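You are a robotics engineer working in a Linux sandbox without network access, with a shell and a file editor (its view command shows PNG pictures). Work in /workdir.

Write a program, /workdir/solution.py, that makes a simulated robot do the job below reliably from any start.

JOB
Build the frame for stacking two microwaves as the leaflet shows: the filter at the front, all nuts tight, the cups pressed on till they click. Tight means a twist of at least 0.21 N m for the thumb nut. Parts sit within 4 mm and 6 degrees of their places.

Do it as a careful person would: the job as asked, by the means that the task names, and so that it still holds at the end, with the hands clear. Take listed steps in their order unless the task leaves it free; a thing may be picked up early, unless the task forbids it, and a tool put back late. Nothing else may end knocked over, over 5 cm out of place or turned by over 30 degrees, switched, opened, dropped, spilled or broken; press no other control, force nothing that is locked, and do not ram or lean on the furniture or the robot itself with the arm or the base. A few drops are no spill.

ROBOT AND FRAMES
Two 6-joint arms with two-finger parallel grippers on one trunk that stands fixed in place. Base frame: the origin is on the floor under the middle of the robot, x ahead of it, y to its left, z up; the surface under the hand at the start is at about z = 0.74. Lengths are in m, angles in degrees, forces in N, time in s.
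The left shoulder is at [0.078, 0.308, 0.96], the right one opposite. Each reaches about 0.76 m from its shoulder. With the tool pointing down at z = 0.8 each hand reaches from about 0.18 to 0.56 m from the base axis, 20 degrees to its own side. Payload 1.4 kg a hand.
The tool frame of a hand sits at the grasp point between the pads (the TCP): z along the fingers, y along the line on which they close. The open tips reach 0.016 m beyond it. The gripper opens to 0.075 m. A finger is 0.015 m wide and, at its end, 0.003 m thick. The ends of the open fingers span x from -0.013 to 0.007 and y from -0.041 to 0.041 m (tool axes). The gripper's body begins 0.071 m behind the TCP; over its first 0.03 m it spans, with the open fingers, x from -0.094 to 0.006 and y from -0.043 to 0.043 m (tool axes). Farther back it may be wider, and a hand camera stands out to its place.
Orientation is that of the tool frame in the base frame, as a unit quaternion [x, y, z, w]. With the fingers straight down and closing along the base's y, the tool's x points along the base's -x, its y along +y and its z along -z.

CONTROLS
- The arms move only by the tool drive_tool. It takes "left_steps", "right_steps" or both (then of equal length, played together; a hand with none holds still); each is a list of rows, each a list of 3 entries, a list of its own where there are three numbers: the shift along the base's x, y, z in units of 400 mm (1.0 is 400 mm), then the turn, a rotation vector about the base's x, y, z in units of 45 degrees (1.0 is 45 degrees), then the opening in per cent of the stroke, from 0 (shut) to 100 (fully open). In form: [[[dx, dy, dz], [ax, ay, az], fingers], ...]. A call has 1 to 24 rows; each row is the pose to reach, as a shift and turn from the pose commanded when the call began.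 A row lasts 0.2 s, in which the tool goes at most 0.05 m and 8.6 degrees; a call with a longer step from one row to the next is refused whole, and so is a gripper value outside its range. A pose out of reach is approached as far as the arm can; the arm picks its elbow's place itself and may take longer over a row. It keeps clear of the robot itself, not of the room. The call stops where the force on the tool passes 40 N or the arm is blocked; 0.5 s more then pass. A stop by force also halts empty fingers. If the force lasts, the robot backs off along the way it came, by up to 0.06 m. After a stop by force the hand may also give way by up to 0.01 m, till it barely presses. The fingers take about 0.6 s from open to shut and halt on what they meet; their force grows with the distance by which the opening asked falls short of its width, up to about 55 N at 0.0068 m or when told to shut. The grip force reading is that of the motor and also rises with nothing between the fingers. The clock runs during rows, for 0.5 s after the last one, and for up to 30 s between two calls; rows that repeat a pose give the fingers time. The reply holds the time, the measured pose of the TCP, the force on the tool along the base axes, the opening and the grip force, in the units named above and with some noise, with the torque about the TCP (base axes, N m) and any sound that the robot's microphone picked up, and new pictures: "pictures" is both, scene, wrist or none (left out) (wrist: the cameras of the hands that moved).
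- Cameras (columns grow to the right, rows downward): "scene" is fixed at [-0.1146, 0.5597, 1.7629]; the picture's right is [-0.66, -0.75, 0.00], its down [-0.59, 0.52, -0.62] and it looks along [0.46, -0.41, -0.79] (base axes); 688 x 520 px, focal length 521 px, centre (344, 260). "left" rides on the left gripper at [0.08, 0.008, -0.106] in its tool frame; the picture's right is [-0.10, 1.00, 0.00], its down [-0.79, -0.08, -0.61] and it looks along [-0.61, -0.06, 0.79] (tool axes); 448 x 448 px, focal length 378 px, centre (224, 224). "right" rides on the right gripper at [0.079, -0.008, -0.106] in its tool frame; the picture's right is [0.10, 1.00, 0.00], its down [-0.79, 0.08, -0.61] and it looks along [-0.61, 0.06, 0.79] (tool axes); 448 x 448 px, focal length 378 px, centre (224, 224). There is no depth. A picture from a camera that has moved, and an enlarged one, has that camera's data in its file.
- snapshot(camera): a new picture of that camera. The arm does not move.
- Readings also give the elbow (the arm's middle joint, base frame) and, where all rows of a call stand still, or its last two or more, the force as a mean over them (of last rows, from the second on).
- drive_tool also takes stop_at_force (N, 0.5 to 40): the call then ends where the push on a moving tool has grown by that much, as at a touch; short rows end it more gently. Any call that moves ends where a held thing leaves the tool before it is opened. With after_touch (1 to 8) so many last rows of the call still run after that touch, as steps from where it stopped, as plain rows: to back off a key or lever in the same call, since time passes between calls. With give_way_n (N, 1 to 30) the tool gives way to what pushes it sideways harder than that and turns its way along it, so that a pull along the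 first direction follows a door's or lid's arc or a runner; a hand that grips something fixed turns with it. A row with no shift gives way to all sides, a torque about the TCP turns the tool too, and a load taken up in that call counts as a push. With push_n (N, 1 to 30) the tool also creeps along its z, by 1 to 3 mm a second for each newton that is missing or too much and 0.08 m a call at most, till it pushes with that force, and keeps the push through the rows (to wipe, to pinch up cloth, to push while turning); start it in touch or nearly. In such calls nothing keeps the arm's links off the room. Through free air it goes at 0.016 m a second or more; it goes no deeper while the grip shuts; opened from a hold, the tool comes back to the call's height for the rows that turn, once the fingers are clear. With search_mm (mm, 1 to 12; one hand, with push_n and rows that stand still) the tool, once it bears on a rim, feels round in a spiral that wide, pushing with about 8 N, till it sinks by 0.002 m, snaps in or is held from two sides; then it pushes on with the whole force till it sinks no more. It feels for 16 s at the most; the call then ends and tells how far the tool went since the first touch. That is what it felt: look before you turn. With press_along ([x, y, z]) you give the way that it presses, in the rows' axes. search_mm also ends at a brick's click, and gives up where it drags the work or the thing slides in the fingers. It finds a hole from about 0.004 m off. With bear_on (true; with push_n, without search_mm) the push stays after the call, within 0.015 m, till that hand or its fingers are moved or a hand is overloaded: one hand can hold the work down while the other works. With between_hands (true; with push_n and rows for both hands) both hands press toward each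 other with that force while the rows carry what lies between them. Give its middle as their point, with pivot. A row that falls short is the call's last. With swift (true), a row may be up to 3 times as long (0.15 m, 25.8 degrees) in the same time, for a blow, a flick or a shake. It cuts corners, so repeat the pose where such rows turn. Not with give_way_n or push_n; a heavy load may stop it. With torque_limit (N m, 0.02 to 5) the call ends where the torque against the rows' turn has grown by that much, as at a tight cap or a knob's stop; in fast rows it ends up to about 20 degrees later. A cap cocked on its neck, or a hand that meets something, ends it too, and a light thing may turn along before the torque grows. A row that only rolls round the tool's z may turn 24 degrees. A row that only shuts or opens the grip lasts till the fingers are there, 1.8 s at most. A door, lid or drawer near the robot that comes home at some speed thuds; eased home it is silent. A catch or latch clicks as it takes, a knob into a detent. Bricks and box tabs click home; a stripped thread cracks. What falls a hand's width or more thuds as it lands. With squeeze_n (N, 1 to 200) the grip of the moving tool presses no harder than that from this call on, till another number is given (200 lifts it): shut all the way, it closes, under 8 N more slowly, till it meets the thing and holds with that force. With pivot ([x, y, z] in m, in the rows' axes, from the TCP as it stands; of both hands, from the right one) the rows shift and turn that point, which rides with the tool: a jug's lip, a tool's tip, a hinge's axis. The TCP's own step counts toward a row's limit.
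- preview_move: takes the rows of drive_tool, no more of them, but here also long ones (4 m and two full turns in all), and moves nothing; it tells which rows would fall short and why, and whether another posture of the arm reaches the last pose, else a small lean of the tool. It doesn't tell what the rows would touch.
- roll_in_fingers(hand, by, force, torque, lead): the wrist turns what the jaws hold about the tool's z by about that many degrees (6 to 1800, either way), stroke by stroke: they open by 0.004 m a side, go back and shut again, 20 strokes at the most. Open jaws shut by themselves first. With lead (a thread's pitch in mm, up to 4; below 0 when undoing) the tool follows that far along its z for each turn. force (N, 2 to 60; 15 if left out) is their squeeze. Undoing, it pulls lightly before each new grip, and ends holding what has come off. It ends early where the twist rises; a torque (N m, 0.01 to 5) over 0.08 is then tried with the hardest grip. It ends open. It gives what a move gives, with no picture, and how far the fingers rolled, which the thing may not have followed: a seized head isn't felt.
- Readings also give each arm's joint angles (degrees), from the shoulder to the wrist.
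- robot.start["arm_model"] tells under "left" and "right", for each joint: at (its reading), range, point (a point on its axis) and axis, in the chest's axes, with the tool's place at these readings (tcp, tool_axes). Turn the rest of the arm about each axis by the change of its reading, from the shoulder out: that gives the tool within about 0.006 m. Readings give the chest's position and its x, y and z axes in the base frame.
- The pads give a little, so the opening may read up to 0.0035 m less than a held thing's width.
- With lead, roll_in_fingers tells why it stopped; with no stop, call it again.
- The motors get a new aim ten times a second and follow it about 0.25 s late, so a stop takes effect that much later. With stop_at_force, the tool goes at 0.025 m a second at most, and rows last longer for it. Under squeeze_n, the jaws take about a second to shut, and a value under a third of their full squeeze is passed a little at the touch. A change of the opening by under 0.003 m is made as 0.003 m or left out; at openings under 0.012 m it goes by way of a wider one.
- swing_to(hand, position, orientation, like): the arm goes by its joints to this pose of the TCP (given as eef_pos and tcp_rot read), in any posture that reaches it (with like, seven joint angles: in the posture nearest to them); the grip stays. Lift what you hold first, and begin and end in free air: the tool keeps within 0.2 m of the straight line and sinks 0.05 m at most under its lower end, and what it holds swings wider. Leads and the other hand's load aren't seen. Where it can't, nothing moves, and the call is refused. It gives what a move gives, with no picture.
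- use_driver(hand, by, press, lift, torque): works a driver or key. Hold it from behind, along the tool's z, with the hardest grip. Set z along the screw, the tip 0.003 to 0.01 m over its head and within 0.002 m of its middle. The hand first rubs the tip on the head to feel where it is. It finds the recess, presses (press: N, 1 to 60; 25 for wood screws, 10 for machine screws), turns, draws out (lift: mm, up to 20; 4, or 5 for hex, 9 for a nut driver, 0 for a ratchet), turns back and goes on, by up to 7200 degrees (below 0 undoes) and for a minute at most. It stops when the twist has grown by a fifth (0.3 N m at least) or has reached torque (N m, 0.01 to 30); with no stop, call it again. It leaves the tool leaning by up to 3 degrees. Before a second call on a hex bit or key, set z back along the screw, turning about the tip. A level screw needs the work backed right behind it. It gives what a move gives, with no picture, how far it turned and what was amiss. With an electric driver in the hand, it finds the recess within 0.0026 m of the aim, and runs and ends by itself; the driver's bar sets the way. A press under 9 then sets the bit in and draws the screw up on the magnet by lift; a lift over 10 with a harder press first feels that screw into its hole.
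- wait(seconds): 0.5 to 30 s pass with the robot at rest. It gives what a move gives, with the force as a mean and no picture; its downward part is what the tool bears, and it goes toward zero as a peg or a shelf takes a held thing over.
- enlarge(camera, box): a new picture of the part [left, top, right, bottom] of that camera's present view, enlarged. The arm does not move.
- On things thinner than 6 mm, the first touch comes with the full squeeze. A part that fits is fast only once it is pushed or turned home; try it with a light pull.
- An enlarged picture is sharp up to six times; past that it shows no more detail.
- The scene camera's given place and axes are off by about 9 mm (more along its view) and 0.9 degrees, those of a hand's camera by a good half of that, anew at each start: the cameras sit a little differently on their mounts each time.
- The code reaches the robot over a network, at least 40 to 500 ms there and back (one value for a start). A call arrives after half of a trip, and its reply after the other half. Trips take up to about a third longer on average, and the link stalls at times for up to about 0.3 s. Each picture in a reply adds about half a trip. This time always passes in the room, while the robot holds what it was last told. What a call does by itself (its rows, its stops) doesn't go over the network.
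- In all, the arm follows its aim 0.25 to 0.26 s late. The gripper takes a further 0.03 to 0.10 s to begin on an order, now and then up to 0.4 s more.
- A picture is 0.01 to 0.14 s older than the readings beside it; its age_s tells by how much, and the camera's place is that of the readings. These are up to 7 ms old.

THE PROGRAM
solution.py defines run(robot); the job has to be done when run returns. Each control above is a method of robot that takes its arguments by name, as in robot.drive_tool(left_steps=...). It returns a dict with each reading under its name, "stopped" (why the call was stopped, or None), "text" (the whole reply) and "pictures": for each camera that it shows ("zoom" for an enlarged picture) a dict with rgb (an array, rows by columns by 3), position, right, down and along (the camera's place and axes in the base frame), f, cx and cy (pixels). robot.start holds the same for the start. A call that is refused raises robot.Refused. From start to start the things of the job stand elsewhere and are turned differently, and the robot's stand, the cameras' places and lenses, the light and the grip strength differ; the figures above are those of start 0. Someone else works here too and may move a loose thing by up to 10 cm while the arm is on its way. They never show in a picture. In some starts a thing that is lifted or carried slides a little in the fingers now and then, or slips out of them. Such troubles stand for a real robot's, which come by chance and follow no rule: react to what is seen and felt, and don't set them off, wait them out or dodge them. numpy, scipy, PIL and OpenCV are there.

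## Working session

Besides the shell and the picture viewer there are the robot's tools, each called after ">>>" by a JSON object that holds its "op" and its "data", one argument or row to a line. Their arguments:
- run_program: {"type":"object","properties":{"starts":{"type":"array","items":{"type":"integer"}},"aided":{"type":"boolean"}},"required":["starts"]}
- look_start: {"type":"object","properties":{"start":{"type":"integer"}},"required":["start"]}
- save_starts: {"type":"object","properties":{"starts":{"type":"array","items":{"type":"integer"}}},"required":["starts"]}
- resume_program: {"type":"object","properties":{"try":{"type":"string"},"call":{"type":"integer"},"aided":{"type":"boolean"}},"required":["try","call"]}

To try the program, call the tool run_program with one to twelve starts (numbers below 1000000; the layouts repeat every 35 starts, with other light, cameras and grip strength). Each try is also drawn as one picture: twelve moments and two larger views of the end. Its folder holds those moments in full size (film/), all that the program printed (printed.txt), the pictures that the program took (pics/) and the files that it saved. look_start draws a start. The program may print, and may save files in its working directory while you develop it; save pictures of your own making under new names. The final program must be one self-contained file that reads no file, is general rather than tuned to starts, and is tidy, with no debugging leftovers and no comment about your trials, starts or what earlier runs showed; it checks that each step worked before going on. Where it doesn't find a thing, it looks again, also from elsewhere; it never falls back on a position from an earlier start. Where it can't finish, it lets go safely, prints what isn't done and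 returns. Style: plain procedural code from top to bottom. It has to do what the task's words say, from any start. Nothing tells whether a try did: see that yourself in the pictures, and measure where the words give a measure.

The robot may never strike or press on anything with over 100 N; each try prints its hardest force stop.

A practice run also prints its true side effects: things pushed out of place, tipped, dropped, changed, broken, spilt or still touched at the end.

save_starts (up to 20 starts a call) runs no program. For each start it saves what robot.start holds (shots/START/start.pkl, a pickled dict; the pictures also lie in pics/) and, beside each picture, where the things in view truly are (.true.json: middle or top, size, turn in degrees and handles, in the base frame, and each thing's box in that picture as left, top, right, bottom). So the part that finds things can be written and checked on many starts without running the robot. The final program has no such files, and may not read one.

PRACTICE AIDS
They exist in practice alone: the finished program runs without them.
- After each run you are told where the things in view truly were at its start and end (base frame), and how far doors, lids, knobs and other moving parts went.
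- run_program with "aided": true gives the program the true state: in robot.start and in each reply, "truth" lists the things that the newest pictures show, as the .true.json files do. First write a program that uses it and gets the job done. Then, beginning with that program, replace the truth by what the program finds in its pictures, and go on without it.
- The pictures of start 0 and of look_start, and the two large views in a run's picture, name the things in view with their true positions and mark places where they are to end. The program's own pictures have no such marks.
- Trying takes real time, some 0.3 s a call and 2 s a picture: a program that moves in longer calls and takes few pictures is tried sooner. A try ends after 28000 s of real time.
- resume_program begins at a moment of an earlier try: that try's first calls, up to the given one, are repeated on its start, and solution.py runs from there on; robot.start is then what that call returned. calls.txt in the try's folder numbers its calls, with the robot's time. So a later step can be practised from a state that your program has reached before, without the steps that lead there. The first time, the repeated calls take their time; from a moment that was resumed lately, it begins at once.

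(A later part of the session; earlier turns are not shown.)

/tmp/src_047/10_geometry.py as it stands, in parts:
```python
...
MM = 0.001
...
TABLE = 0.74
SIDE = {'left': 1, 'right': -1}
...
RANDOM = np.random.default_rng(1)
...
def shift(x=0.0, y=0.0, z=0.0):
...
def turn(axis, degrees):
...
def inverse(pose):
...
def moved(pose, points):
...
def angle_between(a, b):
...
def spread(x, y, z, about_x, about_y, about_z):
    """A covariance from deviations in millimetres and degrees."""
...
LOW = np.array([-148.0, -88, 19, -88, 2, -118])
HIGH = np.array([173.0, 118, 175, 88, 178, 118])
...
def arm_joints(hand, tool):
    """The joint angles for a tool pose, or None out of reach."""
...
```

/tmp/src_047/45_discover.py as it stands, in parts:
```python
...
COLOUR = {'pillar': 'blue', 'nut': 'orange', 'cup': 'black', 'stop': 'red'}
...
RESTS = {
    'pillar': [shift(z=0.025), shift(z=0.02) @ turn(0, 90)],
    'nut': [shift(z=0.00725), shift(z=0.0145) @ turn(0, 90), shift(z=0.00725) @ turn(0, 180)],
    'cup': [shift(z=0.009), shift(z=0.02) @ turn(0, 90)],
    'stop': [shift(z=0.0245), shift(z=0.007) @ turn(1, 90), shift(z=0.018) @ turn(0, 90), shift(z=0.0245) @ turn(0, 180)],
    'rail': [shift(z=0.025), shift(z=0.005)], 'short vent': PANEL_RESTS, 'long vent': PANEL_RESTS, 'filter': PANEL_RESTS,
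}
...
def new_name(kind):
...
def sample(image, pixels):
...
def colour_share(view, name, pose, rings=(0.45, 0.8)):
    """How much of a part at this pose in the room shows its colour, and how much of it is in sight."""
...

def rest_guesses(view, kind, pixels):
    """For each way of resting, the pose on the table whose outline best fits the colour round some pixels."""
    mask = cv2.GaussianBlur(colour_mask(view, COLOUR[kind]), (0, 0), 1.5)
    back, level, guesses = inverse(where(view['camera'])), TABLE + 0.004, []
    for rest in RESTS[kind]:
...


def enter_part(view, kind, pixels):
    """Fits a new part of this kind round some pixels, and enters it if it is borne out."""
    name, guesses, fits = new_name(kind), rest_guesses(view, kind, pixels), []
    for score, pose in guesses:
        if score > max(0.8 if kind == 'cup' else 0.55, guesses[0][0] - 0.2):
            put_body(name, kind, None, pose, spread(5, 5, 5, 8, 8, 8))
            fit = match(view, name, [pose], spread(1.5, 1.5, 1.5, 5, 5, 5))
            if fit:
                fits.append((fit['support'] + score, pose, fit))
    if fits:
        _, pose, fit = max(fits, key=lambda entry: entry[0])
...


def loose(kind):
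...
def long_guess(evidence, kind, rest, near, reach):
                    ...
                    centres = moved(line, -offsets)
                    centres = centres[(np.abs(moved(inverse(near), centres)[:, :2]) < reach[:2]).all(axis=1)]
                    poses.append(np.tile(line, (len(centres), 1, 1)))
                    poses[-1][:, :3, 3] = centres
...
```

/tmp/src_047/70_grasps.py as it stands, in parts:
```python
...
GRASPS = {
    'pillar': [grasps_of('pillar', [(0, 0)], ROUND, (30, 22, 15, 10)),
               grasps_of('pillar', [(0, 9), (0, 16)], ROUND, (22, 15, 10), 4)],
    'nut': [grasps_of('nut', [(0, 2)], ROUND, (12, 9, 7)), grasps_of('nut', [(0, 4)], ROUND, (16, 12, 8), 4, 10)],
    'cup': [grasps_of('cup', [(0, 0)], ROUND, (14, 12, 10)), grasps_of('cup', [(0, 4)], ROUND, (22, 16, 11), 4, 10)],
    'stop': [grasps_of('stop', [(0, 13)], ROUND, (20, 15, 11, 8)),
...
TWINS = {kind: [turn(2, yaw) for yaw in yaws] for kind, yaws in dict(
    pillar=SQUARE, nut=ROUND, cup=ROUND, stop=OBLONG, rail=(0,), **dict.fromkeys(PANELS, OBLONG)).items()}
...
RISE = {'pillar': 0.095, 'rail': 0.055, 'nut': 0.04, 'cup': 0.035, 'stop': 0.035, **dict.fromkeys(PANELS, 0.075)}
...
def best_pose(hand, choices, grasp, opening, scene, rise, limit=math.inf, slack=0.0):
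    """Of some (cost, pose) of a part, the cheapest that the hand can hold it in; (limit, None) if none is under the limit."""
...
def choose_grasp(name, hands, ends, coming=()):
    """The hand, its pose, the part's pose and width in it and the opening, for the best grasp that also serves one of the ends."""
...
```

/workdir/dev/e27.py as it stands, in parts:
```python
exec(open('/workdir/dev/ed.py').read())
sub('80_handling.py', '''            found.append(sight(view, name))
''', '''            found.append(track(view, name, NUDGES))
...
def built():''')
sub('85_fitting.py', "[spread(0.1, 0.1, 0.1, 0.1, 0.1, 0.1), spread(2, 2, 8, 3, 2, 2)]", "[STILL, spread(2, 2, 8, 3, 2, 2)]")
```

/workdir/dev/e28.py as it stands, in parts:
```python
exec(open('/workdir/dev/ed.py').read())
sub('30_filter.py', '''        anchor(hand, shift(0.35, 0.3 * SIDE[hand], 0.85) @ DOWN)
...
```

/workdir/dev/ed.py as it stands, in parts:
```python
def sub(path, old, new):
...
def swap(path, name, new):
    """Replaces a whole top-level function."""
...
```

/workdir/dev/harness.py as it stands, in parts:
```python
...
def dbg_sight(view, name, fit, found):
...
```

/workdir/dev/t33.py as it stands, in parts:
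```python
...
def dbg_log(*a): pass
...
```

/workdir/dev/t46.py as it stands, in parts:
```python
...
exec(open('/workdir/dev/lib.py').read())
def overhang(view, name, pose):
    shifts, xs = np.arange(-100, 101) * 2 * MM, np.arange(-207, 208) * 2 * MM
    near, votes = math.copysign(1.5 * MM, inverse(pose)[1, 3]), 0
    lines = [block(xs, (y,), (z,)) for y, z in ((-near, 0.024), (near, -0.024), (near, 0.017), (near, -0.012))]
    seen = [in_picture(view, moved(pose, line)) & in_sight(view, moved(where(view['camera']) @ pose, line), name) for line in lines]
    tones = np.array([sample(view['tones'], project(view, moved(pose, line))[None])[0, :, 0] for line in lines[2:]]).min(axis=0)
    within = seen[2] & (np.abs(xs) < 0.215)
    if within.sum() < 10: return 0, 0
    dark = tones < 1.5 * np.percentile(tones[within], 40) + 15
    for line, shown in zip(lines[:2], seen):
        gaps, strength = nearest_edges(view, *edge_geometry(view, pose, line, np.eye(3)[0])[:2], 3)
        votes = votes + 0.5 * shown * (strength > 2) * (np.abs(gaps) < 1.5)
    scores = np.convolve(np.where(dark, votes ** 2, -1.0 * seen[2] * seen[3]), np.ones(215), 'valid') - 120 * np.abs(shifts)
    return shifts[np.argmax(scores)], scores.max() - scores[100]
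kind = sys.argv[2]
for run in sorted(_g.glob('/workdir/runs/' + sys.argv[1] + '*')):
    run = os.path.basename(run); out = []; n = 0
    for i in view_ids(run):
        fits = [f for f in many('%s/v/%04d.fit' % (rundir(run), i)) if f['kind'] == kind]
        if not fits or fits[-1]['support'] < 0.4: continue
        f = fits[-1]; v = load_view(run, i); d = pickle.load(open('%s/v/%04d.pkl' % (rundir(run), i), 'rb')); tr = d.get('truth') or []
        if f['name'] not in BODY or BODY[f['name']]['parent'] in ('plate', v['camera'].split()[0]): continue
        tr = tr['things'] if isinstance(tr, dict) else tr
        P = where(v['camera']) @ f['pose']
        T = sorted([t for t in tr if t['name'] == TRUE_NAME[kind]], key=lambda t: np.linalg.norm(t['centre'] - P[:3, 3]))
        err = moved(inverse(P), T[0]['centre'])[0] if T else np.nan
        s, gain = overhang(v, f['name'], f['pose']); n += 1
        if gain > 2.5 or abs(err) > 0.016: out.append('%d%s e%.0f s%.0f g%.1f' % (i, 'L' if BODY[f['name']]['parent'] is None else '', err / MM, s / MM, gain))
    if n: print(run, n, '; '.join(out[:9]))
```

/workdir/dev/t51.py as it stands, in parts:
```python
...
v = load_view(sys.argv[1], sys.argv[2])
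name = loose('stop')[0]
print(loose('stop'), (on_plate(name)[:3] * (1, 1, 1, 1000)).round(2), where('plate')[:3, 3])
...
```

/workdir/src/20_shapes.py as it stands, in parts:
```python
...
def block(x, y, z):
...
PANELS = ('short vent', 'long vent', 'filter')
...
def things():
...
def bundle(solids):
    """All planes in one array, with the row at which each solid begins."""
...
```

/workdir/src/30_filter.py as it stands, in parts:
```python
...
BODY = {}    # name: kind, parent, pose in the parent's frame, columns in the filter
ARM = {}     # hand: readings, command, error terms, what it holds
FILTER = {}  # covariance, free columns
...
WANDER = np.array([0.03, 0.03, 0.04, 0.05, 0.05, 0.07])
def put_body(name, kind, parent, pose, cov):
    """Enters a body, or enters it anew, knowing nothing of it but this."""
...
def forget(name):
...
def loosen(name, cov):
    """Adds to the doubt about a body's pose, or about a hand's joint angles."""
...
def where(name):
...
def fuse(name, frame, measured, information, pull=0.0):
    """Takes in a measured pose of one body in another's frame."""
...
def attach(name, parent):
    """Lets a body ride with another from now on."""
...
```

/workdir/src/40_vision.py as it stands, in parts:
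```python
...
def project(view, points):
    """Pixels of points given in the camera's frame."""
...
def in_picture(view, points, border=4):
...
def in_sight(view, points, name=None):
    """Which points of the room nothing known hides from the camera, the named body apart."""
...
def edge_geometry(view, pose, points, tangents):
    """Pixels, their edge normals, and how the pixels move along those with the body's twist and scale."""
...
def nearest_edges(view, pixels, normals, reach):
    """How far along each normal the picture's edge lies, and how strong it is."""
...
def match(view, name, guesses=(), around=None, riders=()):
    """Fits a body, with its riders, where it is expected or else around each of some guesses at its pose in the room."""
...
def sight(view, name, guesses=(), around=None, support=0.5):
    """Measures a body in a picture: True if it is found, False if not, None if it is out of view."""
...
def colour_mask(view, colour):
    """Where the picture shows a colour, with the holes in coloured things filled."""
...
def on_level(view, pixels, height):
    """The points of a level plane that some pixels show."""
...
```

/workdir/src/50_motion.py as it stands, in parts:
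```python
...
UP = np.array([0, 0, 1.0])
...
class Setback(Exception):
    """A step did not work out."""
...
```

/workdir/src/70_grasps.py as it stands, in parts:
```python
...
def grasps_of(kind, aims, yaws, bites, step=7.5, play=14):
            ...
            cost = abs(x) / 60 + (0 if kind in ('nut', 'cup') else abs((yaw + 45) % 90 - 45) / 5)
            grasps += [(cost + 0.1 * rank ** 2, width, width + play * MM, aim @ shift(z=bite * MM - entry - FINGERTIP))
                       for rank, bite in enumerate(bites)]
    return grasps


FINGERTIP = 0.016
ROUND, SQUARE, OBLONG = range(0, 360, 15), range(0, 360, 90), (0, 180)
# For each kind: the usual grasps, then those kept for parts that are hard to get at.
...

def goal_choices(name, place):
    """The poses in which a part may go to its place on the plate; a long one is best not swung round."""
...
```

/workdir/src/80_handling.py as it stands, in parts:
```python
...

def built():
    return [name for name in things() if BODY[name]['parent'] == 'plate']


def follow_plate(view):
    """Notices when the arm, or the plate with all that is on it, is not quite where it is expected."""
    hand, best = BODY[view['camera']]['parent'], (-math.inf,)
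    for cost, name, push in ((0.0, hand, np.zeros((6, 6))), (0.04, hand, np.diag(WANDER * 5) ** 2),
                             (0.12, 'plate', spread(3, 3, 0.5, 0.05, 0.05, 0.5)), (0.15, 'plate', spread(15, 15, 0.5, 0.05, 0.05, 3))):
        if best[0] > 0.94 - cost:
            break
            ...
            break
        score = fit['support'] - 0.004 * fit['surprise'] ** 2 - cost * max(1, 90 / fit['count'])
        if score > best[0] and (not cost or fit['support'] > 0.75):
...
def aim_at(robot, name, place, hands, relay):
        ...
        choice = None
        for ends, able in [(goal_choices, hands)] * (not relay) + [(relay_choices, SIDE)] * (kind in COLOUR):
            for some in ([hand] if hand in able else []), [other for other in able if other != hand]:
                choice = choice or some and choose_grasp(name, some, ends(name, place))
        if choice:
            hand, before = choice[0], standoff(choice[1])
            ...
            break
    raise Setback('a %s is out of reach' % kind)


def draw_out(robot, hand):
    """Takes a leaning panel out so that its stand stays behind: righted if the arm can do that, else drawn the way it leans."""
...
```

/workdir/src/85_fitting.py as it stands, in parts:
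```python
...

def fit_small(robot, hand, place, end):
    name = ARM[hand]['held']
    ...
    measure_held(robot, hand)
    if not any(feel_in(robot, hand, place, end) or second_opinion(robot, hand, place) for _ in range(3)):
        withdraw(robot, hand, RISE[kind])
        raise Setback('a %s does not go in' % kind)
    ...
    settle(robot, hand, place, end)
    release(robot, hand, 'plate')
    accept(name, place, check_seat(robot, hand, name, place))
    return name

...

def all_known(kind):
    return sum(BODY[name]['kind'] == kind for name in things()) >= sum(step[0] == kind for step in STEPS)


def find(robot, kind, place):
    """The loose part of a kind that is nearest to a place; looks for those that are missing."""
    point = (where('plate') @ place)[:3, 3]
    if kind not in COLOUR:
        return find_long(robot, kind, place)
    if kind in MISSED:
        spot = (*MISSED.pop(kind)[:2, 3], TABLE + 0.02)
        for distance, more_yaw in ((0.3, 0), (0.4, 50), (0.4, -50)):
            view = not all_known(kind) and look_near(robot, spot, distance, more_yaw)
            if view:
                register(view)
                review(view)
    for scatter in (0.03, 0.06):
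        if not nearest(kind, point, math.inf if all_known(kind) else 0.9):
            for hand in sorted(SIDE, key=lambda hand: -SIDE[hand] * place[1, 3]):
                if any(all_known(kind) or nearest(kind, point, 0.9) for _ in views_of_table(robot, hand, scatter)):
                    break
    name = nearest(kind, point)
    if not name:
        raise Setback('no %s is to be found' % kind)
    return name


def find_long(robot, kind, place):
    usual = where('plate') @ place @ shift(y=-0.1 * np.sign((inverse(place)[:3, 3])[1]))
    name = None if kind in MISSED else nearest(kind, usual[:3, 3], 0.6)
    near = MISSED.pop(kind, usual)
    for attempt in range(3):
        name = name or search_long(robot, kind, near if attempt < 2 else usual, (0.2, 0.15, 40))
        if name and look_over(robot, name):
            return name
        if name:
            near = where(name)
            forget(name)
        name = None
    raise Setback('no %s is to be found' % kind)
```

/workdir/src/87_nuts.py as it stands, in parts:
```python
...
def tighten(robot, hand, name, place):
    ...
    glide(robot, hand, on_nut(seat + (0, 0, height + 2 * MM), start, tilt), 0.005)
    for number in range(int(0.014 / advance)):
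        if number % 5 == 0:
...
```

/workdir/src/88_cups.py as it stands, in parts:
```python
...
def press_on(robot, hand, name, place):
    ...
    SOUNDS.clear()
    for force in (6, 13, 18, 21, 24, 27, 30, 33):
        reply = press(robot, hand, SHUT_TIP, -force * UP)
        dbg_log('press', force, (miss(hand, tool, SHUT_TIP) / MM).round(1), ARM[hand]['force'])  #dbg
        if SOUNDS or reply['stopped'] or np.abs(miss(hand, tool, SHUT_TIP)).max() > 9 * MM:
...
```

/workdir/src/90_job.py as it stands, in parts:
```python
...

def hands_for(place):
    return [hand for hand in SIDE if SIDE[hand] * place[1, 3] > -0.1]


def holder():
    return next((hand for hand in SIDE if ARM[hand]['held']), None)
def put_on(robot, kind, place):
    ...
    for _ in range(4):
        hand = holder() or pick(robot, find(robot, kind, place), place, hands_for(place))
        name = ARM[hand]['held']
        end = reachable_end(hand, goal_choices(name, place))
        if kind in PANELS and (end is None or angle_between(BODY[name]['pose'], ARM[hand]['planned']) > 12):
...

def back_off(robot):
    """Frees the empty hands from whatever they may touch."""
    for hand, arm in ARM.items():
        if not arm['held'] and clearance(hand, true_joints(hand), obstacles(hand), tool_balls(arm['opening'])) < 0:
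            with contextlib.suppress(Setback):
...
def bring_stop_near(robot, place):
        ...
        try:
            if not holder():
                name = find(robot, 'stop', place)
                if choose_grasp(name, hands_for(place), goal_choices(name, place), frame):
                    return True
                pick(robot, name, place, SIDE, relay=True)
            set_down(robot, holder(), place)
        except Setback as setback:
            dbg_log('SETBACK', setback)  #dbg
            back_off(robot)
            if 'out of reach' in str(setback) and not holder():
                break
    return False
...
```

```bash
cd /workdir; sed -i "s/^name = loose('stop')\[0\]/name = 'stop 9'; put_body(name, 'stop', None, shift(0.4, 0, 0.75), STILL)/" dev/t51.py; time python3 dev/t51.py 050_start45 1049
```

```text
['stop 9'] [[  1.     0.04  -0.   -50.74]
 [ -0.04   1.     0.    -1.2 ]
 [  0.    -0.     1.    10.03]] [0.4506 0.0035 0.7399]
left 1136 24048 3.400416135787964 steep [32, 36, 38, 40, 44, 45, 48, 52, 53, 56, 60, 64, 68, 72, 75]
0 0.03 0.08 [203, 224, 201, 157, 119, 150, 203, 224, 201, 157, 119, 150]
0 0.0 -0.08 [248, 194, 237, 284, 351, 357, 248, 194, 237, 284, 351, 357]
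0 -0.02 0.13 [271, 359, 426, 348, 251, 285, 271, 359, 426, 348, 251, 285]
0 0 0 [268, 298, 332, 339, 329, 330, 268, 298, 332, 339, 329, 330]
0 0.05 0.13 [308, 378, 423, 375, 282, 269, 308, 378, 423, 375, 282, 269]
0 -0.05 0.08 [377, 397, 320, 182, 158, 268, 377, 397, 320, 182, 158, 268]
0 -0.05 0.38 [320, 203, 119, 215, 303, 322, 320, 203, 119, 215, 303, 322]
0 0.05 0.38 [453, 343, 261, 301, 375, 441, 453, 343, 261, 301, 375, 441]
0 -0.1 0.35 [136, 41, 41, 166, 220, 203, 136, 41, 41, 166, 220, 203]
1 0.03 0.08 [0, 0, 0, 0, 0, 0, 0, 9, 7, 0, 0, 0]
1 0.0 -0.08 [0, 0, 0, 0, 0, 0, 0, 0, 0, 0, 0, 0]
1 -0.02 0.13 [0, 0, 0, 0, 0, 0, 0, 0, 1, 0, 0, 0]
1 0 0 [0, 0, 4, 0, 0, 0, 0, 0, 0, 0, 0, 0]
1 0.05 0.13 [0, 0, 0, 0, 0, 0, 0, 6, 10, 0, 0, 0]
1 -0.05 0.08 [0, 0, 0, 0, 0, 0, 0, 0, 0, 0, 0, 0]
1 -0.05 0.38 [0, 0, 5, 19, 19, 0, 0, 0, 0, 0, 0, 0]
1 0.05 0.38 [0, 0, 0, 3, 3, 0, 0, 0, 0, 0, 0, 0]
1 -0.1 0.35 [4, 7, 19, 19, 19, 0, 0, 0, 0, 0, 0, 0]
2 0.03 0.08 [23, 0, 0, 0, 0, 0, 0, 0, 0, 0, 25, 35]
2 0.0 -0.08 [0, 0, 0, 0, 0, 0, 0, 0, 0, 0, 0, 4]
2 -0.02 0.13 [36, 10, 0, 0, 0, 0, 0, 0, 0, 0, 0, 0]
2 0 0 [3, 0, 0, 0, 0, 0, 8, 0, 0, 0, 0, 22]
2 0.05 0.13 [35, 0, 0, 0, 0, 0, 0, 0, 0, 0, 33, 36]
2 -0.05 0.08 [0, 3, 0, 0, 0, 0, 0, 0, 0, 0, 0, 0]
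2 -0.05 0.38 [0, 0, 5, 11, 0, 5, 5, 45, 38, 0, 0, 0]
2 0.05 0.38 [0, 0, 1, 0, 0, 5, 5, 5, 0, 0, 0, 8]
2 -0.1 0.35 [0, 0, 0, 22, 9, 5, 18, 45, 47, 0, 0, 0]
right 814 24048 3.259401798248291 steep [40, 44, 45, 48, 52, 53, 56, 60, 64, 68, 72, 75]
0 0.03 0.08 [92, 54, 27, 58, 107, 120, 92, 54, 27, 58, 107, 120]
0 0.0 -0.08 [126, 204, 226, 208, 132, 121, 126, 204, 226, 208, 132, 121]
0 -0.02 0.13 [194, 148, 149, 203, 251, 228, 194, 148, 149, 203, 251, 228]
0 0 0 [127, 188, 187, 183, 127, 137, 127, 188, 187, 183, 127, 137]
0 0.05 0.13 [202, 113, 122, 208, 248, 250, 202, 113, 122, 208, 248, 250]
0 -0.05 0.08 [279, 175, 58, 59, 174, 251, 279, 175, 58, 59, 174, 251]
0 -0.05 0.38 [262, 246, 200, 97, 59, 158, 262, 246, 200, 97, 59, 158]
0 0.05 0.38 [303, 285, 200, 97, 105, 207, 303, 285, 200, 97, 105, 207]
0 -0.1 0.35 [114, 177, 183, 85, 13, 30, 114, 177, 183, 85, 13, 30]
1 0.03 0.08 [0, 0, 0, 0, 10, 9, 0, 0, 0, 0, 0, 0]
1 0.0 -0.08 [0, 0, 0, 0, 0, 0, 0, 0, 0, 0, 0, 0]
1 -0.02 0.13 [0, 0, 0, 0, 1, 0, 0, 0, 0, 0, 0, 0]
1 0 0 [0, 0, 0, 0, 0, 0, 0, 0, 0, 3, 0, 0]
1 0.05 0.13 [0, 0, 0, 0, 10, 0, 0, 0, 0, 0, 0, 0]
1 -0.05 0.08 [0, 0, 0, 0, 0, 0, 0, 0, 0, 0, 0, 0]
1 -0.05 0.38 [0, 0, 0, 0, 0, 0, 0, 0, 18, 18, 0, 0]
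1 0.05 0.38 [0, 0, 0, 0, 0, 0, 0, 0, 18, 0, 0, 0]
1 -0.1 0.35 [0, 0, 0, 0, 0, 0, 0, 1, 18, 18, 6, 0]
2 0.03 0.08 [0, 0, 0, 0, 0, 0, 20, 20, 18, 0, 0, 0]
2 0.0 -0.08 [0, 0, 0, 0, 0, 0, 0, 2, 0, 0, 0, 0]
2 -0.02 0.13 [0, 0, 0, 0, 0, 16, 20, 0, 0, 0, 0, 0]
2 0 0 [0, 0, 0, 0, 0, 0, 9, 5, 0, 0, 0, 0]
2 0.05 0.13 [0, 0, 0, 0, 0, 0, 20, 20, 0, 0, 0, 0]
2 -0.05 0.08 [0, 0, 0, 0, 0, 8, 0, 0, 0, 0, 0, 0]
2 -0.05 0.38 [5, 5, 0, 4, 3, 0, 0, 0, 0, 0, 7, 2]
2 0.05 0.38 [5, 3, 0, 0, 1, 0, 0, 0, 0, 0, 0, 5]
2 -0.1 0.35 [5, 5, 0, 11, 0, 0, 0, 0, 0, 0, 24, 22]
real	2m20.645s
user	2m19.400s
sys	0m0.086s
```

```bash
cd /workdir; cat dev/slips.py | head -30; grep -h "slipped" runs/0[345]*/log.txt | wc -l; for f in runs/0[345]*/log.txt; do grep -B6 "SETBACK.*slipped" $f | grep -v "see \|hover" | cut -c1-150 | tail -12 | sed "s|^|$(basename $(dirname $f)) |"; done | grep -v REPLY | head -60
```

```text
import sys
exec(open('/workdir/dev/lib.py').read())
for d in sorted(_g.glob('/workdir/runs/%s*' % sys.argv[1])):
    C = many(d + '/calls.pkl'); held = {}; picks = 0
    for c in C:
        for h, A in c['arms'].items():
            if A['held'] and h not in held: held[h] = prev; picks += 1
            if not A['held']: held.pop(h, None)
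            if 'held thing left' in c['text'] and '(%s hand' % h in c['text']:
                p = held.get(h, prev); ids = [i for i in view_ids(os.path.basename(d)) if i > c['n']][:3]; T = []
                for i in ids:
                    tr = pickle.load(open('%s/v/%04d.pkl' % (d, i), 'rb')).get('truth') or []
                    tr = tr['things'] if isinstance(tr, dict) else tr
                    T += [(t['centre'], t['tilt']) for t in tr if A['held'] and t['name'] == TRUE_NAME[A['held'].rsplit(' ', 1)[0]] and np.linalg.norm((np.array(t['centre']) - A['read'][:3, 3])[:2]) < .15]
                print(d[-11:], c['n'], 'pick', picks, A['held'], 'dt %.1f' % (c['t'] - p['t']), 'from', (p['arms'][h]['read'][:3, 3] / MM).round(), 'by', ((A['read'] - p['arms'][h]['read'])[:3, 3] / MM).round(), T[-1:])
        prev = c
    print(d[-11:], 'picks', picks)
18
034_start0 [266 392s] grasp pillar 1 8 1.4 ('right', 'steep 29', 40, array([ 0., -0., 15.]), array([ -8.,   8., 151.,  15., 119.,  74.]))
034_start0 [270 402s] closed pillar 1 39.8 of 40.0 26.1 (1.46 -0.04 1.75 | 0.51 0.09 -0.29)
034_start0 [271 404s] lifted [0. 0. 0.] [  1.5606   0.2325 -45.1717] [ 1.7 -1.3 -1. ]
034_start0 [273 405s] SETBACK a pillar slipped out of the fingers
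034_start12 [253 437s] grasp pillar 3 8 0.9 ('left', 'steep 23', 40, array([-0., -0., 13.]), array([-66.,  60.,  61.,  40.,  78., -32.]))
034_start12 [257 447s] closed pillar 3 39.8 of 40.0 26.2 (2.41 1.25 2.07 | -0.36 0.11 -0.02)
034_start12 [258 450s] lifted [0. 0. 0.] [-0.2051  1.7091 -2.6414] [0.8 0.6 0.7]
034_start12 [260 451s] SETBACK a pillar slipped out of the fingers
034_start16 [553 898s] closed filter 1 4.0 of 3.0 54.2 (-52.86 -46.53 -11.33 | 12.35 -8.00 0.53)
034_start16 [554 901s] lifted [  8.1251   2.154  -19.9688] [ -9.1849 -27.6207  51.5486] [ 0.1 -0.1 -1.6]
034_start16 [556 902s] SETBACK a filter slipped out of the fingers
034_start7 [195 324s] grasp pillar 2 8 0.5 ('right', 'steep 15', 40, array([-0.,  0., 12.]), array([-33.,  55.,  71.,  42.,  81., -38.]))
034_start7 [198 331s] closed pillar 2 39.6 of 40.0 30.3 (1.53 0.24 0.77 | 0.12 0.21 0.17)
034_start7 [199 334s] lifted [0. 0. 0.] [ -0.8374  -0.0457 -31.0855] [-2.8  1.9 -0.9]
034_start7 [201 335s] SETBACK a pillar slipped out of the fingers
034_start7 --
034_start7 [278 468s] grasp long vent 1 22 7.9 ('left', 'steep 31', 3, array([-5.,  0., 23.]), array([12., 70., 49., 37., 70., 98.]))
034_start7 [281 474s] closed long vent 1 2.7 of 3.0 50.8 (1.85 1.47 -1.87 | 0.23 1.06 -0.28)
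034_start7 [282 475s] lifted [0. 0. 0.] [ 5.9658  1.3129 -3.0418] [-1.6  0.7 -2. ]
034_start7 [284 476s] SETBACK a long vent slipped out of the fingers
034_start8 [190 309s] grasp pillar 1 8 1.3 ('right', 'steep 30', 40, array([ 0., -0., 15.]), array([-46.,  31., 116.,  19.,  65., -59.]))
034_start8 [194 318s] closed pillar 1 39.6 of 40.0 26.9 (0.25 0.93 0.91 | -0.06 -0.22 0.14)
034_start8 [195 320s] lifted [0. 0. 0.] [  0.924    0.5445 -29.5393] [-0.7  0.5 -0.4]
034_start8 [197 322s] SETBACK a pillar slipped out of the fingers
038_start16 [174 254s] grasp pillar 1 8 0.2 ('right', 'steep 0', 40, 'lean 0', array([ 0., -0., 11.]), array([-64.,  24., 128.,  29.,  91.,  -1.]))
038_start16 [178 261s] closed pillar 1 39.7 of 40.0 26.3 (1.21 1.07 1.38 | -0.10 0.26 -0.21)
038_start16 [179 263s] SETBACK a pillar slipped out of the fingers
038_start3 [243 466s] grasp pillar 1 8 0.2 ('right', 'steep 0', 40, 'lean 0', array([ 0.,  0., 11.]), array([-36.,  46.,  90.,  45.,  90.,  -2.]))
038_start3 [247 474s] closed pillar 1 39.8 of 40.0 29.2 (0.10 -1.30 2.42 | 0.19 0.22 0.40)
038_start3 [248 477s] SETBACK a pillar slipped out of the fingers
038_start7 [531 915s] grasp filter 1 22 6.4 ('left', 'steep 18', 3, 'lean 18', array([ 0.,  0., 27.]), array([ 52.,  24., 123.,  45.,  75., -38.]))
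038_start7 [535 924s] closed filter 1 2.1 of 3.0 51.1 (-0.21 5.38 -1.78 | -1.93 0.44 0.48)
038_start7 [536 925s] SETBACK a filter slipped out of the fingers
041_start37 [77 146s] grasp pillar 4 8 1.0 ('left', 'steep 22', 40, 'lean 0', array([-0.,  0., 13.]), array([-33.,  14., 141.,  21., 112.,  78.]))
041_start37 [82 156s] closed pillar 4 39.6 of 40.0 29.5 (1.70 1.42 1.70 | -0.13 0.40 0.03)
041_start37 [83 158s] SETBACK a pillar slipped out of the fingers
041_start41 [152 317s] grasp pillar 4 8 7.2 ('right', 'steep 40', 49, 'lean 0', array([-0., -0., 35.]), array([ -4.,  39., 126.,  55.,  98., -14.]))
041_start41 [157 328s] closed pillar 4 40.8 of 49.0 26.1 (2.07 -0.99 1.64 | 0.27 0.60 0.35)
041_start41 [158 331s] SETBACK a pillar slipped out of the fingers
047_start42 [135 272s] grasp pillar 2 8 0.6 ('right', 'steep 15', 40, 'lean 0', array([-0.,  0., 12.]), array([-33.,  56.,  70.,  43.,  81., -38.]))
047_start42 [137 278s] grasp pillar 2 8 0.5 ('right', 'steep 15', 40, 'lean 0', array([-0.,  0., 12.]), array([-33.,  55.,  72.,  42.,  82., -38.]))
047_start42 [141 284s] closed pillar 2 39.8 of 40.0 30.3 (-2.72 -1.18 -1.07 | 0.49 -0.25 -0.32)
047_start42 [142 286s] SETBACK a pillar slipped out of the fingers
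048_start37 [98 186s] grasp pillar 3 8 0.4 ('left', 'steep 7', 40, 'lean 0', array([ 0., -0., 11.]), array([-50.,  62.,  56.,  55.,  87., -27.]))
048_start37 [103 196s] closed pillar 3 40.0 of 40.0 28.4 (0.00 0.08 0.58 | 0.14 0.10 -0.52)
048_start37 [104 198s] SETBACK a pillar slipped out of the fingers
048_start41 [219 470s] grasp pillar 4 8 8.0 ('right', 'steep 36', 55, 'lean 0', array([ 0.,  0., 28.]), array([-10.,  35., 129.,  52.,  97.,  -5.]))
048_start41 [224 485s] closed pillar 4 39.6 of 54.6 31.1 (3.01 -0.81 1.35 | -0.06 0.57 -0.16)
048_start41 [225 487s] SETBACK a pillar slipped out of the fingers
050_start45 [1020 2303s] closed stop 1 39.0 of 35.2 22.2 (-0.79 -0.04 0.21 | 0.28 0.08 0.16)
050_start45 [1021 2305s] lifted [ -4.2754   0.5308 -17.2483] [ 0.0178  1.2677 -7.1814] [ 5.2 -3.2 -1.6]
050_start45 [1023 2312s] SETBACK a stop slipped out of the fingers
050_start47 [785 1724s] grasp cup 4 24 2.3 ('left', 'steep 30', 39, 'lean 0', array([-0.,  0., 14.]), array([-31.,  44.,  97.,  13., 103.,  24.]))
050_start47 [791 1738s] closed cup 4 36.9 of 38.6 2.6 (-2.04 1.57 0.70 | -0.08 -0.43 -0.09)
050_start47 [792 1740s] SETBACK a cup slipped out of the fingers
050_start49 [734 1789s] grasp nut 1 24 0.2 ('right', 'steep 1', 29, 'lean 0', array([ 0.,  0., 11.]), array([ 39.,  24., 110.,  46.,  91.,  -3.]))
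050_start49 [738 1798s] closed nut 1 29.0 of 28.6 15.9 (0.74 0.75 0.46 | -0.20 0.15 -0.17)
050_start49 [739 1801s] SETBACK a nut slipped out of the fingers
050_start53 [101 203s] grasp pillar 3 8 1.5 ('left', 'steep 30', 40, 'lean 0', array([ 0.,  0., 15.]), array([-27.,  64.,  59.,  28.,  93.,   5.]))
050_start53 [105 210s] closed pillar 3 39.6 of 40.0 27.6 (-0.93 -0.95 -1.69 | 0.33 -0.06 -0.03)
```

```bash
cd /workdir; cat > dev/e29.py <<'EOF'
exec(open('/workdir/dev/ed.py').read())
# 1. cups
swap('50_motion.py', 'press', '''
def press(robot, hand, point, force, brief=False):
    """Sets the joints' commands off their readings so that a point of the tool bears with a force, from now on or briefly."""
    arm = ARM[hand]
    before = arm_joints(hand, arm['command'])
    after = np.clip(arm_joints(hand, arm['read']) + bearing(hand, point, force) + sag(hand, arm['q']), LOW, HIGH)
    rows = rows_to(hand, before, after, min(0.45 if brief else 0.3, travel(before, after) * 8 + 0.01))
    if brief:
        rows += rows[-1:] * 3 + rows_to(hand, after, before, 1.0)
    return send(robot, hand, rows, 1)
''')
sub('88_cups.py', '''    for force in (6, 13, 18, 21, 24, 27, 30, 33):
        reply = press(robot, hand, SHUT_TIP, -force * UP)
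''', '''    for force in (5, 10, 18, 21, 24, 27, 30, 33):
        reply = press(robot, hand, SHUT_TIP, -force * UP, force > 10)
''')
# 2. relay
swap('70_grasps.py', 'relay_choices', '''
def dead_ends(name, place, poses):
    """Which of some poses of a part leave no square grasp in which it can go to its place."""
    kind, hand = BODY[name]['kind'], hands_for(place)[0]
    scene, goals = bundle(fixtures(hand, [name], 0.0)), goal_choices(name, place)
    grasps = [(grasp, opening) for cost, width, opening, grasp in GRASPS[kind][0]
              if cost < 1 and best_pose(hand, goals, grasp, width + 0.008, scene, RISE[kind])[1] is not None]
    return [all(best_pose(hand, [(0, pose)], grasp, opening, scene, 0.05, 7)[1] is None for grasp, opening in grasps)
            for pose in poses]


def relay_choices(name, place):
    """Poses in which a small part may be put down on the plate to be taken anew, the more like its place the better."""
    kind, side = BODY[name]['kind'], np.sign(place[1, 3])
    choices = []
    for number, rest in enumerate(RESTS[kind][:{'stop': 3, 'cup': 1}.get(kind, 2)]):
        for yaw in range(0, 360, 30):
            for twin in TWINS[kind][:2] if not number or kind == 'stop' else TWINS[kind][::1 + (kind == 'nut')]:
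                turned = turn(2, yaw) @ rest @ twin
                if number:
                    cost = 6 + (-abs(turned[0, 2]) if kind == 'pillar' else turned[0, 2] - 0.5 * side * turned[1, 2])
                else:
                    cost = min(angle_between(turned, other) for other in TWINS[kind]) / 45
                choices += [(cost + more, where('plate') @ shift(x, side * y, 3 * MM) @ turned)
                            for more, x, y in ((0, 0.03, 0.08), (0.5, 0.0, -0.08), (0.3, -0.02, 0.13))]
    others = [where(other) for other in things() if other not in (name, 'plate')]
    choices = [(cost, pose) for cost, pose in choices if all(np.linalg.norm((other - pose)[:2, 3]) > 0.06 for other in others)]
    if kind != 'stop':
        return choices
    costs, poses = zip(*choices)
    return list(zip(costs + dead_ends(name, place, poses) * RANDOM.uniform(4, 8, len(poses)), poses))
''')
sub('90_job.py', '''def hands_for(place):
    return [hand for hand in SIDE if SIDE[hand] * place[1, 3] > -0.1]


''', '')
sub('70_grasps.py', '''def goal_choices(name, place):''', '''def hands_for(place):
    return [hand for hand in SIDE if SIDE[hand] * place[1, 3] > -0.1]


def goal_choices(name, place):''')
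sub('80_handling.py', '''            for some in ([hand] if hand in able else []), [other for other in able if other != hand]:
                choice = choice or some and choose_grasp(name, some, ends(name, place))
''', '''            poses = choice or ends(name, place)
            for some in ([hand] if hand in able else []), [other for other in able if other != hand]:
                choice = choice or some and choose_grasp(name, some, poses)
''')
sub('80_handling.py', '''    raise Setback('a %s is out of reach' % kind)


def draw_out''', '''    raise lost(name, 'is out of reach')


def draw_out''')
# 3. nuts, parts on the rails
sub('87_nuts.py', 'int(0.014 / advance)', 'int(0.02 / advance)')
sub('85_fitting.py', '''def fit_small(robot, hand, place, end):''', '''def confirm(robot, hand, name, place):
    """Accepts a small part that rests in its place; a nut may have caught its thread higher up."""
    seated = check_seat(robot, hand, name, place)
    if seated is False and BODY[name]['kind'] == 'nut' and is_engaged(name, place):
        place = place @ shift(z=offsets(name, place)[0, 2])
        seated = is_seated(name, place)
    accept(name, place, seated)


def fit_small(robot, hand, place, end):''')
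sub('85_fitting.py', '''    if not any(feel_in(robot, hand, place, end) or second_opinion(robot, hand, place) for _ in range(3)):
''', '''    heading = math.atan2(*(inverse(where('plate')) @ where(hand + ' camera'))[1::-1, 2]) + RANDOM.normal(0, 0.7)
    aims = [shift(aside * math.cos(heading), aside * math.sin(heading)) @ end for aside in (0, 2 * MM, -2 * MM)]
    if not any(feel_in(robot, hand, place, aim) or second_opinion(robot, hand, place) for aim in aims):
''')
sub('85_fitting.py', '''    release(robot, hand, 'plate')
    accept(name, place, check_seat(robot, hand, name, place))
''', '''    release(robot, hand, 'plate')
    confirm(robot, hand, name, place)
''')
sub('90_job.py', '''        hand = holder() or pick(robot, find(robot, kind, place), place, hands_for(place))
        name = ARM[hand]['held']
''', '''        if not holder():
            name = find(robot, kind, place)
            if is_engaged(name, place):
                attach(name, 'plate')
                with contextlib.suppress(Setback):
                    confirm(robot, None, name, place)
                    return name
            pick(robot, name, place, hands_for(place))
        hand = holder()
        name = ARM[hand]['held']
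''')
sub('45_discover.py', '''def rest_guesses(view, kind, pixels):
    """For each way of resting, the pose on the table whose outline best fits the colour round some pixels."""''',
'''def rest_guesses(view, kind, pixels, level):
    """For each way of resting, the pose on a level whose outline best fits the colour round some pixels."""''')
sub('45_discover.py', "back, level, guesses = inverse(where(view['camera'])), TABLE + 0.004, []", "back, guesses = inverse(where(view['camera'])), []")
sub('45_discover.py', '''def enter_part(view, kind, pixels):
    """Fits a new part of this kind round some pixels, and enters it if it is borne out."""
    name, guesses, fits = new_name(kind), rest_guesses(view, kind, pixels), []
    for score, pose in guesses:
        if score > max(0.8 if kind == 'cup' else 0.55, guesses[0][0] - 0.2):
            put_body(name, kind, None, pose, spread(5, 5, 5, 8, 8, 8))
            fit = match(view, name, [pose], spread(1.5, 1.5, 1.5, 5, 5, 5))
            if fit:
                fits.append((fit['support'] + score, pose, fit))
''', '''def enter_part(view, kind, pixels, level):
    """Fits a new part of this kind round some pixels, and enters it if it is borne out."""
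    name, fits = new_name(kind), []
    for _ in range(2):
        guesses = rest_guesses(view, kind, pixels, level)
        for score, pose in guesses:
            if score > max(0.8 if kind == 'cup' else 0.55, guesses[0][0] - 0.2):
                put_body(name, kind, None, pose, spread(5, 5, 5, 8, 8, 8))
                fit = match(view, name, [pose], spread(1.5, 1.5, 1.5, 5, 5, 5))
                if fit:
                    fits.append((fit['support'] + score, pose, fit))
        if not fits or any(fit['support'] > 0.75 for *_, fit in fits):
            break
''')
swap('45_discover.py', 'review', '''
def all_known(kind):
    return sum(BODY[name]['kind'] == kind for name in things()) >= sum(step[0] == kind for step in STEPS)


def discover(view, kind, on_rails):
    """Enters the unknown parts of a kind that lie on the table, or else on the rails."""
    level = TABLE + (0.066 if on_rails else 0.004)
    pixels = np.argwhere(colour_mask(view, COLOUR[kind])[2::4, 2::4])[:, ::-1] * 4 + 2.5
    points = on_level(view, pixels, level + 0.008)
    x, y, _ = moved(inverse(where('plate')), points).T
    keep = (np.abs(points - (0.47, 0, TABLE)) < (0.37, 0.85, 1)).all(axis=1)
    keep &= np.linalg.norm(points - where(view['camera'])[:3, 3], axis=1) < 0.6
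    if on_rails:
        keep &= (np.abs(x) < 0.24) & (np.abs(np.abs(y) - 0.23) < 0.035)
    elif kind == 'stop':
        keep &= (np.abs(x + 0.09) > 0.036) | (np.abs(y) > 0.086)  # the plate's label is red too
    for _ in range(6):
        keep[keep] = in_sight(view, points[keep])
        if keep.sum() < 8 or not FILTER['free']:
            break
        gaps = np.linalg.norm(points[keep][::keep.sum() // 200 + 1, None] - points, axis=2)
        near = gaps[np.argmax((keep & (gaps < 0.015)).sum(axis=1) - 0.3 * (keep & (gaps < 0.05)).sum(axis=1))]
        if (keep & (near < 0.02)).sum() >= 6:
            enter_part(view, kind, pixels[keep & (near < 0.02)], level)
        keep &= near > 0.025


def review(view, kinds=COLOUR):
    """Brings the loose small parts up to date: measures them, forgets those that are gone, enters new ones."""
    for kind in kinds:
        for name in loose(kind):
            if colour_share(view, name, where(name))[1] > 0.6:
                sight(view, name, support=0.45)
                if colour_share(view, name, where(name))[0] < 0.7:
                    forget(name)
        discover(view, kind, False)
        if not all_known(kind) and any(BODY[name]['kind'] == 'rail' for name in built()):
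            discover(view, kind, True)
''')
swap('85_fitting.py', 'all_known', '')
sub('80_handling.py', '''def built():
    return [name for name in things() if BODY[name]['parent'] == 'plate']


''', '')
sub('45_discover.py', '''def all_known(kind):''', '''def built():
    return [name for name in things() if BODY[name]['parent'] == 'plate']


def all_known(kind):''')
sub('45_discover.py', "'rail': [shift(z=0.025), shift(z=0.005)], 'short vent'", "'rail': [shift(z=z) for z in (0.025, 0.005, 0.058)], 'short vent'")
# 4. filter
sub('45_discover.py', '''                    centres = centres[(np.abs(moved(inverse(near), centres)[:, :2]) < reach[:2]).all(axis=1)]
''', '''                    within = (np.abs(moved(inverse(near), centres)[:, :2]) < reach[:2]).all(axis=1)
                    centres = centres[within & (centres[:, 0] > 0.168)]
''')
swap('80_handling.py', 'track', '''
def overhang(view, name, pose):
    """How far the filter's dark face lies along it from a pose in the camera's frame; nil unless that is plain to see."""
    slides, xs = np.arange(-100, 101) * 2 * MM, np.arange(-207, 208) * 2 * MM
    near = math.copysign(1.5 * MM, inverse(pose)[1, 3])
    lines = [block(xs, (y,), (z,)) for y, z in ((-near, 0.024), (near, -0.024), (near, 0.017), (near, -0.012))]
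    seen = [in_picture(view, moved(pose, line)) & in_sight(view, moved(where(view['camera']) @ pose, line), name) for line in lines]
    tones = sample(view['tones'], np.array([project(view, moved(pose, line)) for line in lines[2:]]))[..., 0].min(axis=0)
    within, votes = seen[2] & (np.abs(xs) < 0.215), 0
    if within.sum() < 10:
        return 0.0
    dark = tones < 1.5 * np.percentile(tones[within], 40) + 15
    for line, shown in zip(lines[:2], seen):
        gaps, strength = nearest_edges(view, *edge_geometry(view, pose, line, np.eye(3)[0])[:2], 3)
        votes = votes + 0.5 * shown * (strength > 2) * (np.abs(gaps) < 1.5)
    scores = np.convolve(np.where(dark, votes ** 2, -1.0 * seen[2] * seen[3]), np.ones(215), 'valid') - 120 * np.abs(slides)
    return slides[np.argmax(scores)] if scores.max() > scores[100] + 8 else 0.0


def track(view, name, shifts, support=0.5, may_slide=True):
    """Measures a body that may have shifted by one of some covariances, the least first; as sight does otherwise."""
    body, fits = BODY[name], []
    own_view = view['camera'].split()[0] == body['parent']
    for rank, cov in enumerate(shifts):
        loosen(name, cov)
        fit = match(view, name)
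        loosen(name, -cov)
        if fit and body['kind'] in PANELS and own_view:
            fit = edge_on(view, name, fit)
        if fit and fit['surprise'] < 5:
            fits.append((fit['support'] - 0.002 * fit['surprise'] ** 2 - 0.05 * rank, rank, fit))
        if not fit or fits and max(fits)[0] > 0.9 - 0.05 * rank:
            break
    if not fits:
        dbg_sight(view, name, fit, False)  #dbg
        return fit and False
    _, rank, fit = max(fits)
    dbg_sight(view, name, dict(fit, note='rank %d' % rank), fit['support'] > support)  #dbg
    if may_slide and body['kind'] == 'filter' and body['parent'] != 'plate' and not own_view and fit['support'] > 0.4:
        slide = overhang(view, name, fit['pose'])
        if slide:
            dbg_log('SLIDE', slide)  #dbg
            body['pose'] = body['pose'] @ shift((inverse(where(name)) @ where(view['camera']) @ fit['pose'])[0, 3] + slide)
            loosen(name, spread(4, 1, 1, 0, 0, 0))
            return track(view, name, shifts, support, False)
    if fit['support'] > support:
        loosen(name, shifts[rank])
        fuse(name, view['camera'], fit['pose'], fit['information'], fit['pull'])
    return bool(fit['support'] > support)
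''')
# 5. plate
sub('80_handling.py', '''    for cost, name, push in ((0.0, hand, np.zeros((6, 6))), (0.04, hand, np.diag(WANDER * 5) ** 2),
                             (0.12, 'plate', spread(3, 3, 0.5, 0.05, 0.05, 0.5)), (0.15, 'plate', spread(15, 15, 0.5, 0.05, 0.05, 3))):
''', '''    suspects = [(cost, 90, hand, np.diag(WANDER * times) ** 2) for cost, times in ((0.0, 0), (0.04, 5), (0.1, 10))]
    for cost, enough, name, push in suspects + [(0.25, 300, 'plate', spread(12, 12, 0.5, 0.05, 0.05, 2.5))]:
''')
sub('80_handling.py', "cost * max(1, 90 / fit['count'])", "cost * max(1, enough / fit['count'])")
sub('90_job.py', '''            back_off(robot)
            name = name if name in built() else None
''', '''            back_off(robot)
            loosen('plate', spread(1, 1, 0.3, 0.05, 0.05, 0.15))
            name = name if name in built() else None
''')
# 6. grasps
sub('70_grasps.py', '''            grasps += [(cost + 0.1 * rank ** 2, width, width + play * MM, aim @ shift(z=bite * MM - entry - FINGERTIP))
                       for rank, bite in enumerate(bites)]
    return grasps


FINGERTIP = 0.016
''', '''            for rank, bite in enumerate(bites):
                forward = bite * MM - entry - FINGERTIP
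                if ((PALM + (0, 0, forward)) @ planes[:, :3].T + planes[:, 3]).max(axis=1).min() > 4 * MM:
                    grasps.append((cost + 0.1 * rank ** 2, width, width + play * MM, aim @ shift(z=forward)))
    return grasps


FINGERTIP = 0.016
# Points of the gripper's body and camera that a long part may run into.
PALM = np.vstack([block(range(-94, 7, 20), (0,), (-71,)), block((70, 101), (0,), (-106,))]) * MM
''')
EOF
python3 dev/e29.py && python3 dev/build.py dev && python3 dev/smoke.py; cat dev/smoke.py | head -30; grep -n "pace" src/*.py | head -20
```

```text
2756 lines
UNDEFINED x in top
UNDEFINED y in top
UNDEFINED s in top
UNDEFINED i in top
UNDEFINED z in top
UNDEFINED a in top
UNDEFINED b in top
UNDEFINED thick in top
UNDEFINED link in top
UNDEFINED kind in top
UNDEFINED yaws in top
UNDEFINED yaw in top
UNDEFINED twin in top
UNDEFINED places in top
UNDEFINED place in top
unused: ['json', 'truths']
start ok [0.24   0.4927 0.975 ] [0.2403, 0.4937, 0.9767]
import runpy, pickle, symtable, builtins, os, sys, tempfile, ast
src=open('/workdir/solution.py').read()
os.chdir(tempfile.mkdtemp())
g=runpy.run_path('/workdir/solution.py')
def walk(t):
    for s in t.get_symbols():
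        if s.is_global() and s.is_referenced() and s.get_name() not in g and not hasattr(builtins,s.get_name()): print('UNDEFINED',s.get_name(),'in',t.get_name())
    for c in t.get_children(): walk(c)
walk(symtable.symtable(src,'s','exec'))
tree=ast.parse(src); defs={n.name:n for n in tree.body if isinstance(n,ast.FunctionDef)}
for n in ast.walk(tree):
    if isinstance(n,ast.Call) and isinstance(n.func,ast.Name) and n.func.id in defs and not any(isinstance(a,ast.Starred) for a in n.args):
        a=defs[n.func.id].args; need=len(a.args)-len(a.defaults); given=len(n.args)+len([k for k in n.keywords if k.arg in [x.arg for x in a.args[:need]]])
        if given<need or (len(n.args)>len(a.args) and not a.vararg): print('ARGS',n.func.id,n.lineno)
used={n.id for n in ast.walk(tree) if isinstance(n,ast.Name) and isinstance(n.ctx,ast.Load)}
print('unused:',[k for k in g if not k.startswith('_') and k not in used and k!='run'])
start=pickle.load(open('/workdir/shots/3/start.pkl','rb'))
g['run'].__globals__['start_filter'](start); print('start ok', g['where']('left')[:3,3], start['left_eef_pos'])
src/20_shapes.py:8:    angles = np.linspace(0, 2 * math.pi, count + 1)
src/20_shapes.py:41:    axes = [np.linspace(a + radius, b - radius, int(math.ceil((b - a - 2 * radius) / step)) + 1)
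src/20_shapes.py:146:        for x in np.linspace(a + thick / 2, b - thick / 2, int((b - a) / max(thick, 5)) + 1):
src/45_discover.py:176:        inside = project(seen, carried(local, block(np.linspace(-0.21, 0.21, 30), (0,), (-0.005, 0.018))))
src/50_motion.py:159:        for share in RANDOM.permutation(np.linspace(0, 1, int(travel(a, b) / 0.015) + 2)):
src/50_motion.py:180:def rows_to(hand, before, after, pace):
src/50_motion.py:186:                    for a, b in zip(poses[:-1], poses[1:])) / pace
src/50_motion.py:203:def commands(hand, postures, pace, extras=None):
src/50_motion.py:214:        poses += rows_to(hand, before, after, pace)
src/50_motion.py:270:    steps = np.linspace(0, depth, min(5, int(abs(depth) / MM) + 1) + int(abs(depth) / 0.008) + 1)[1:]
src/85_fitting.py:11:SPIRAL = np.linspace(0.1, 1, 21)
src/87_nuts.py:38:    postures = postures_for(hand, [on_nut(centre, yaw, tilt) for yaw in np.linspace(start, stop, 61)])
src/87_nuts.py:40:    marks = np.linspace(0, rows[-1], int(rows[-1]) + 2)[1:]
```

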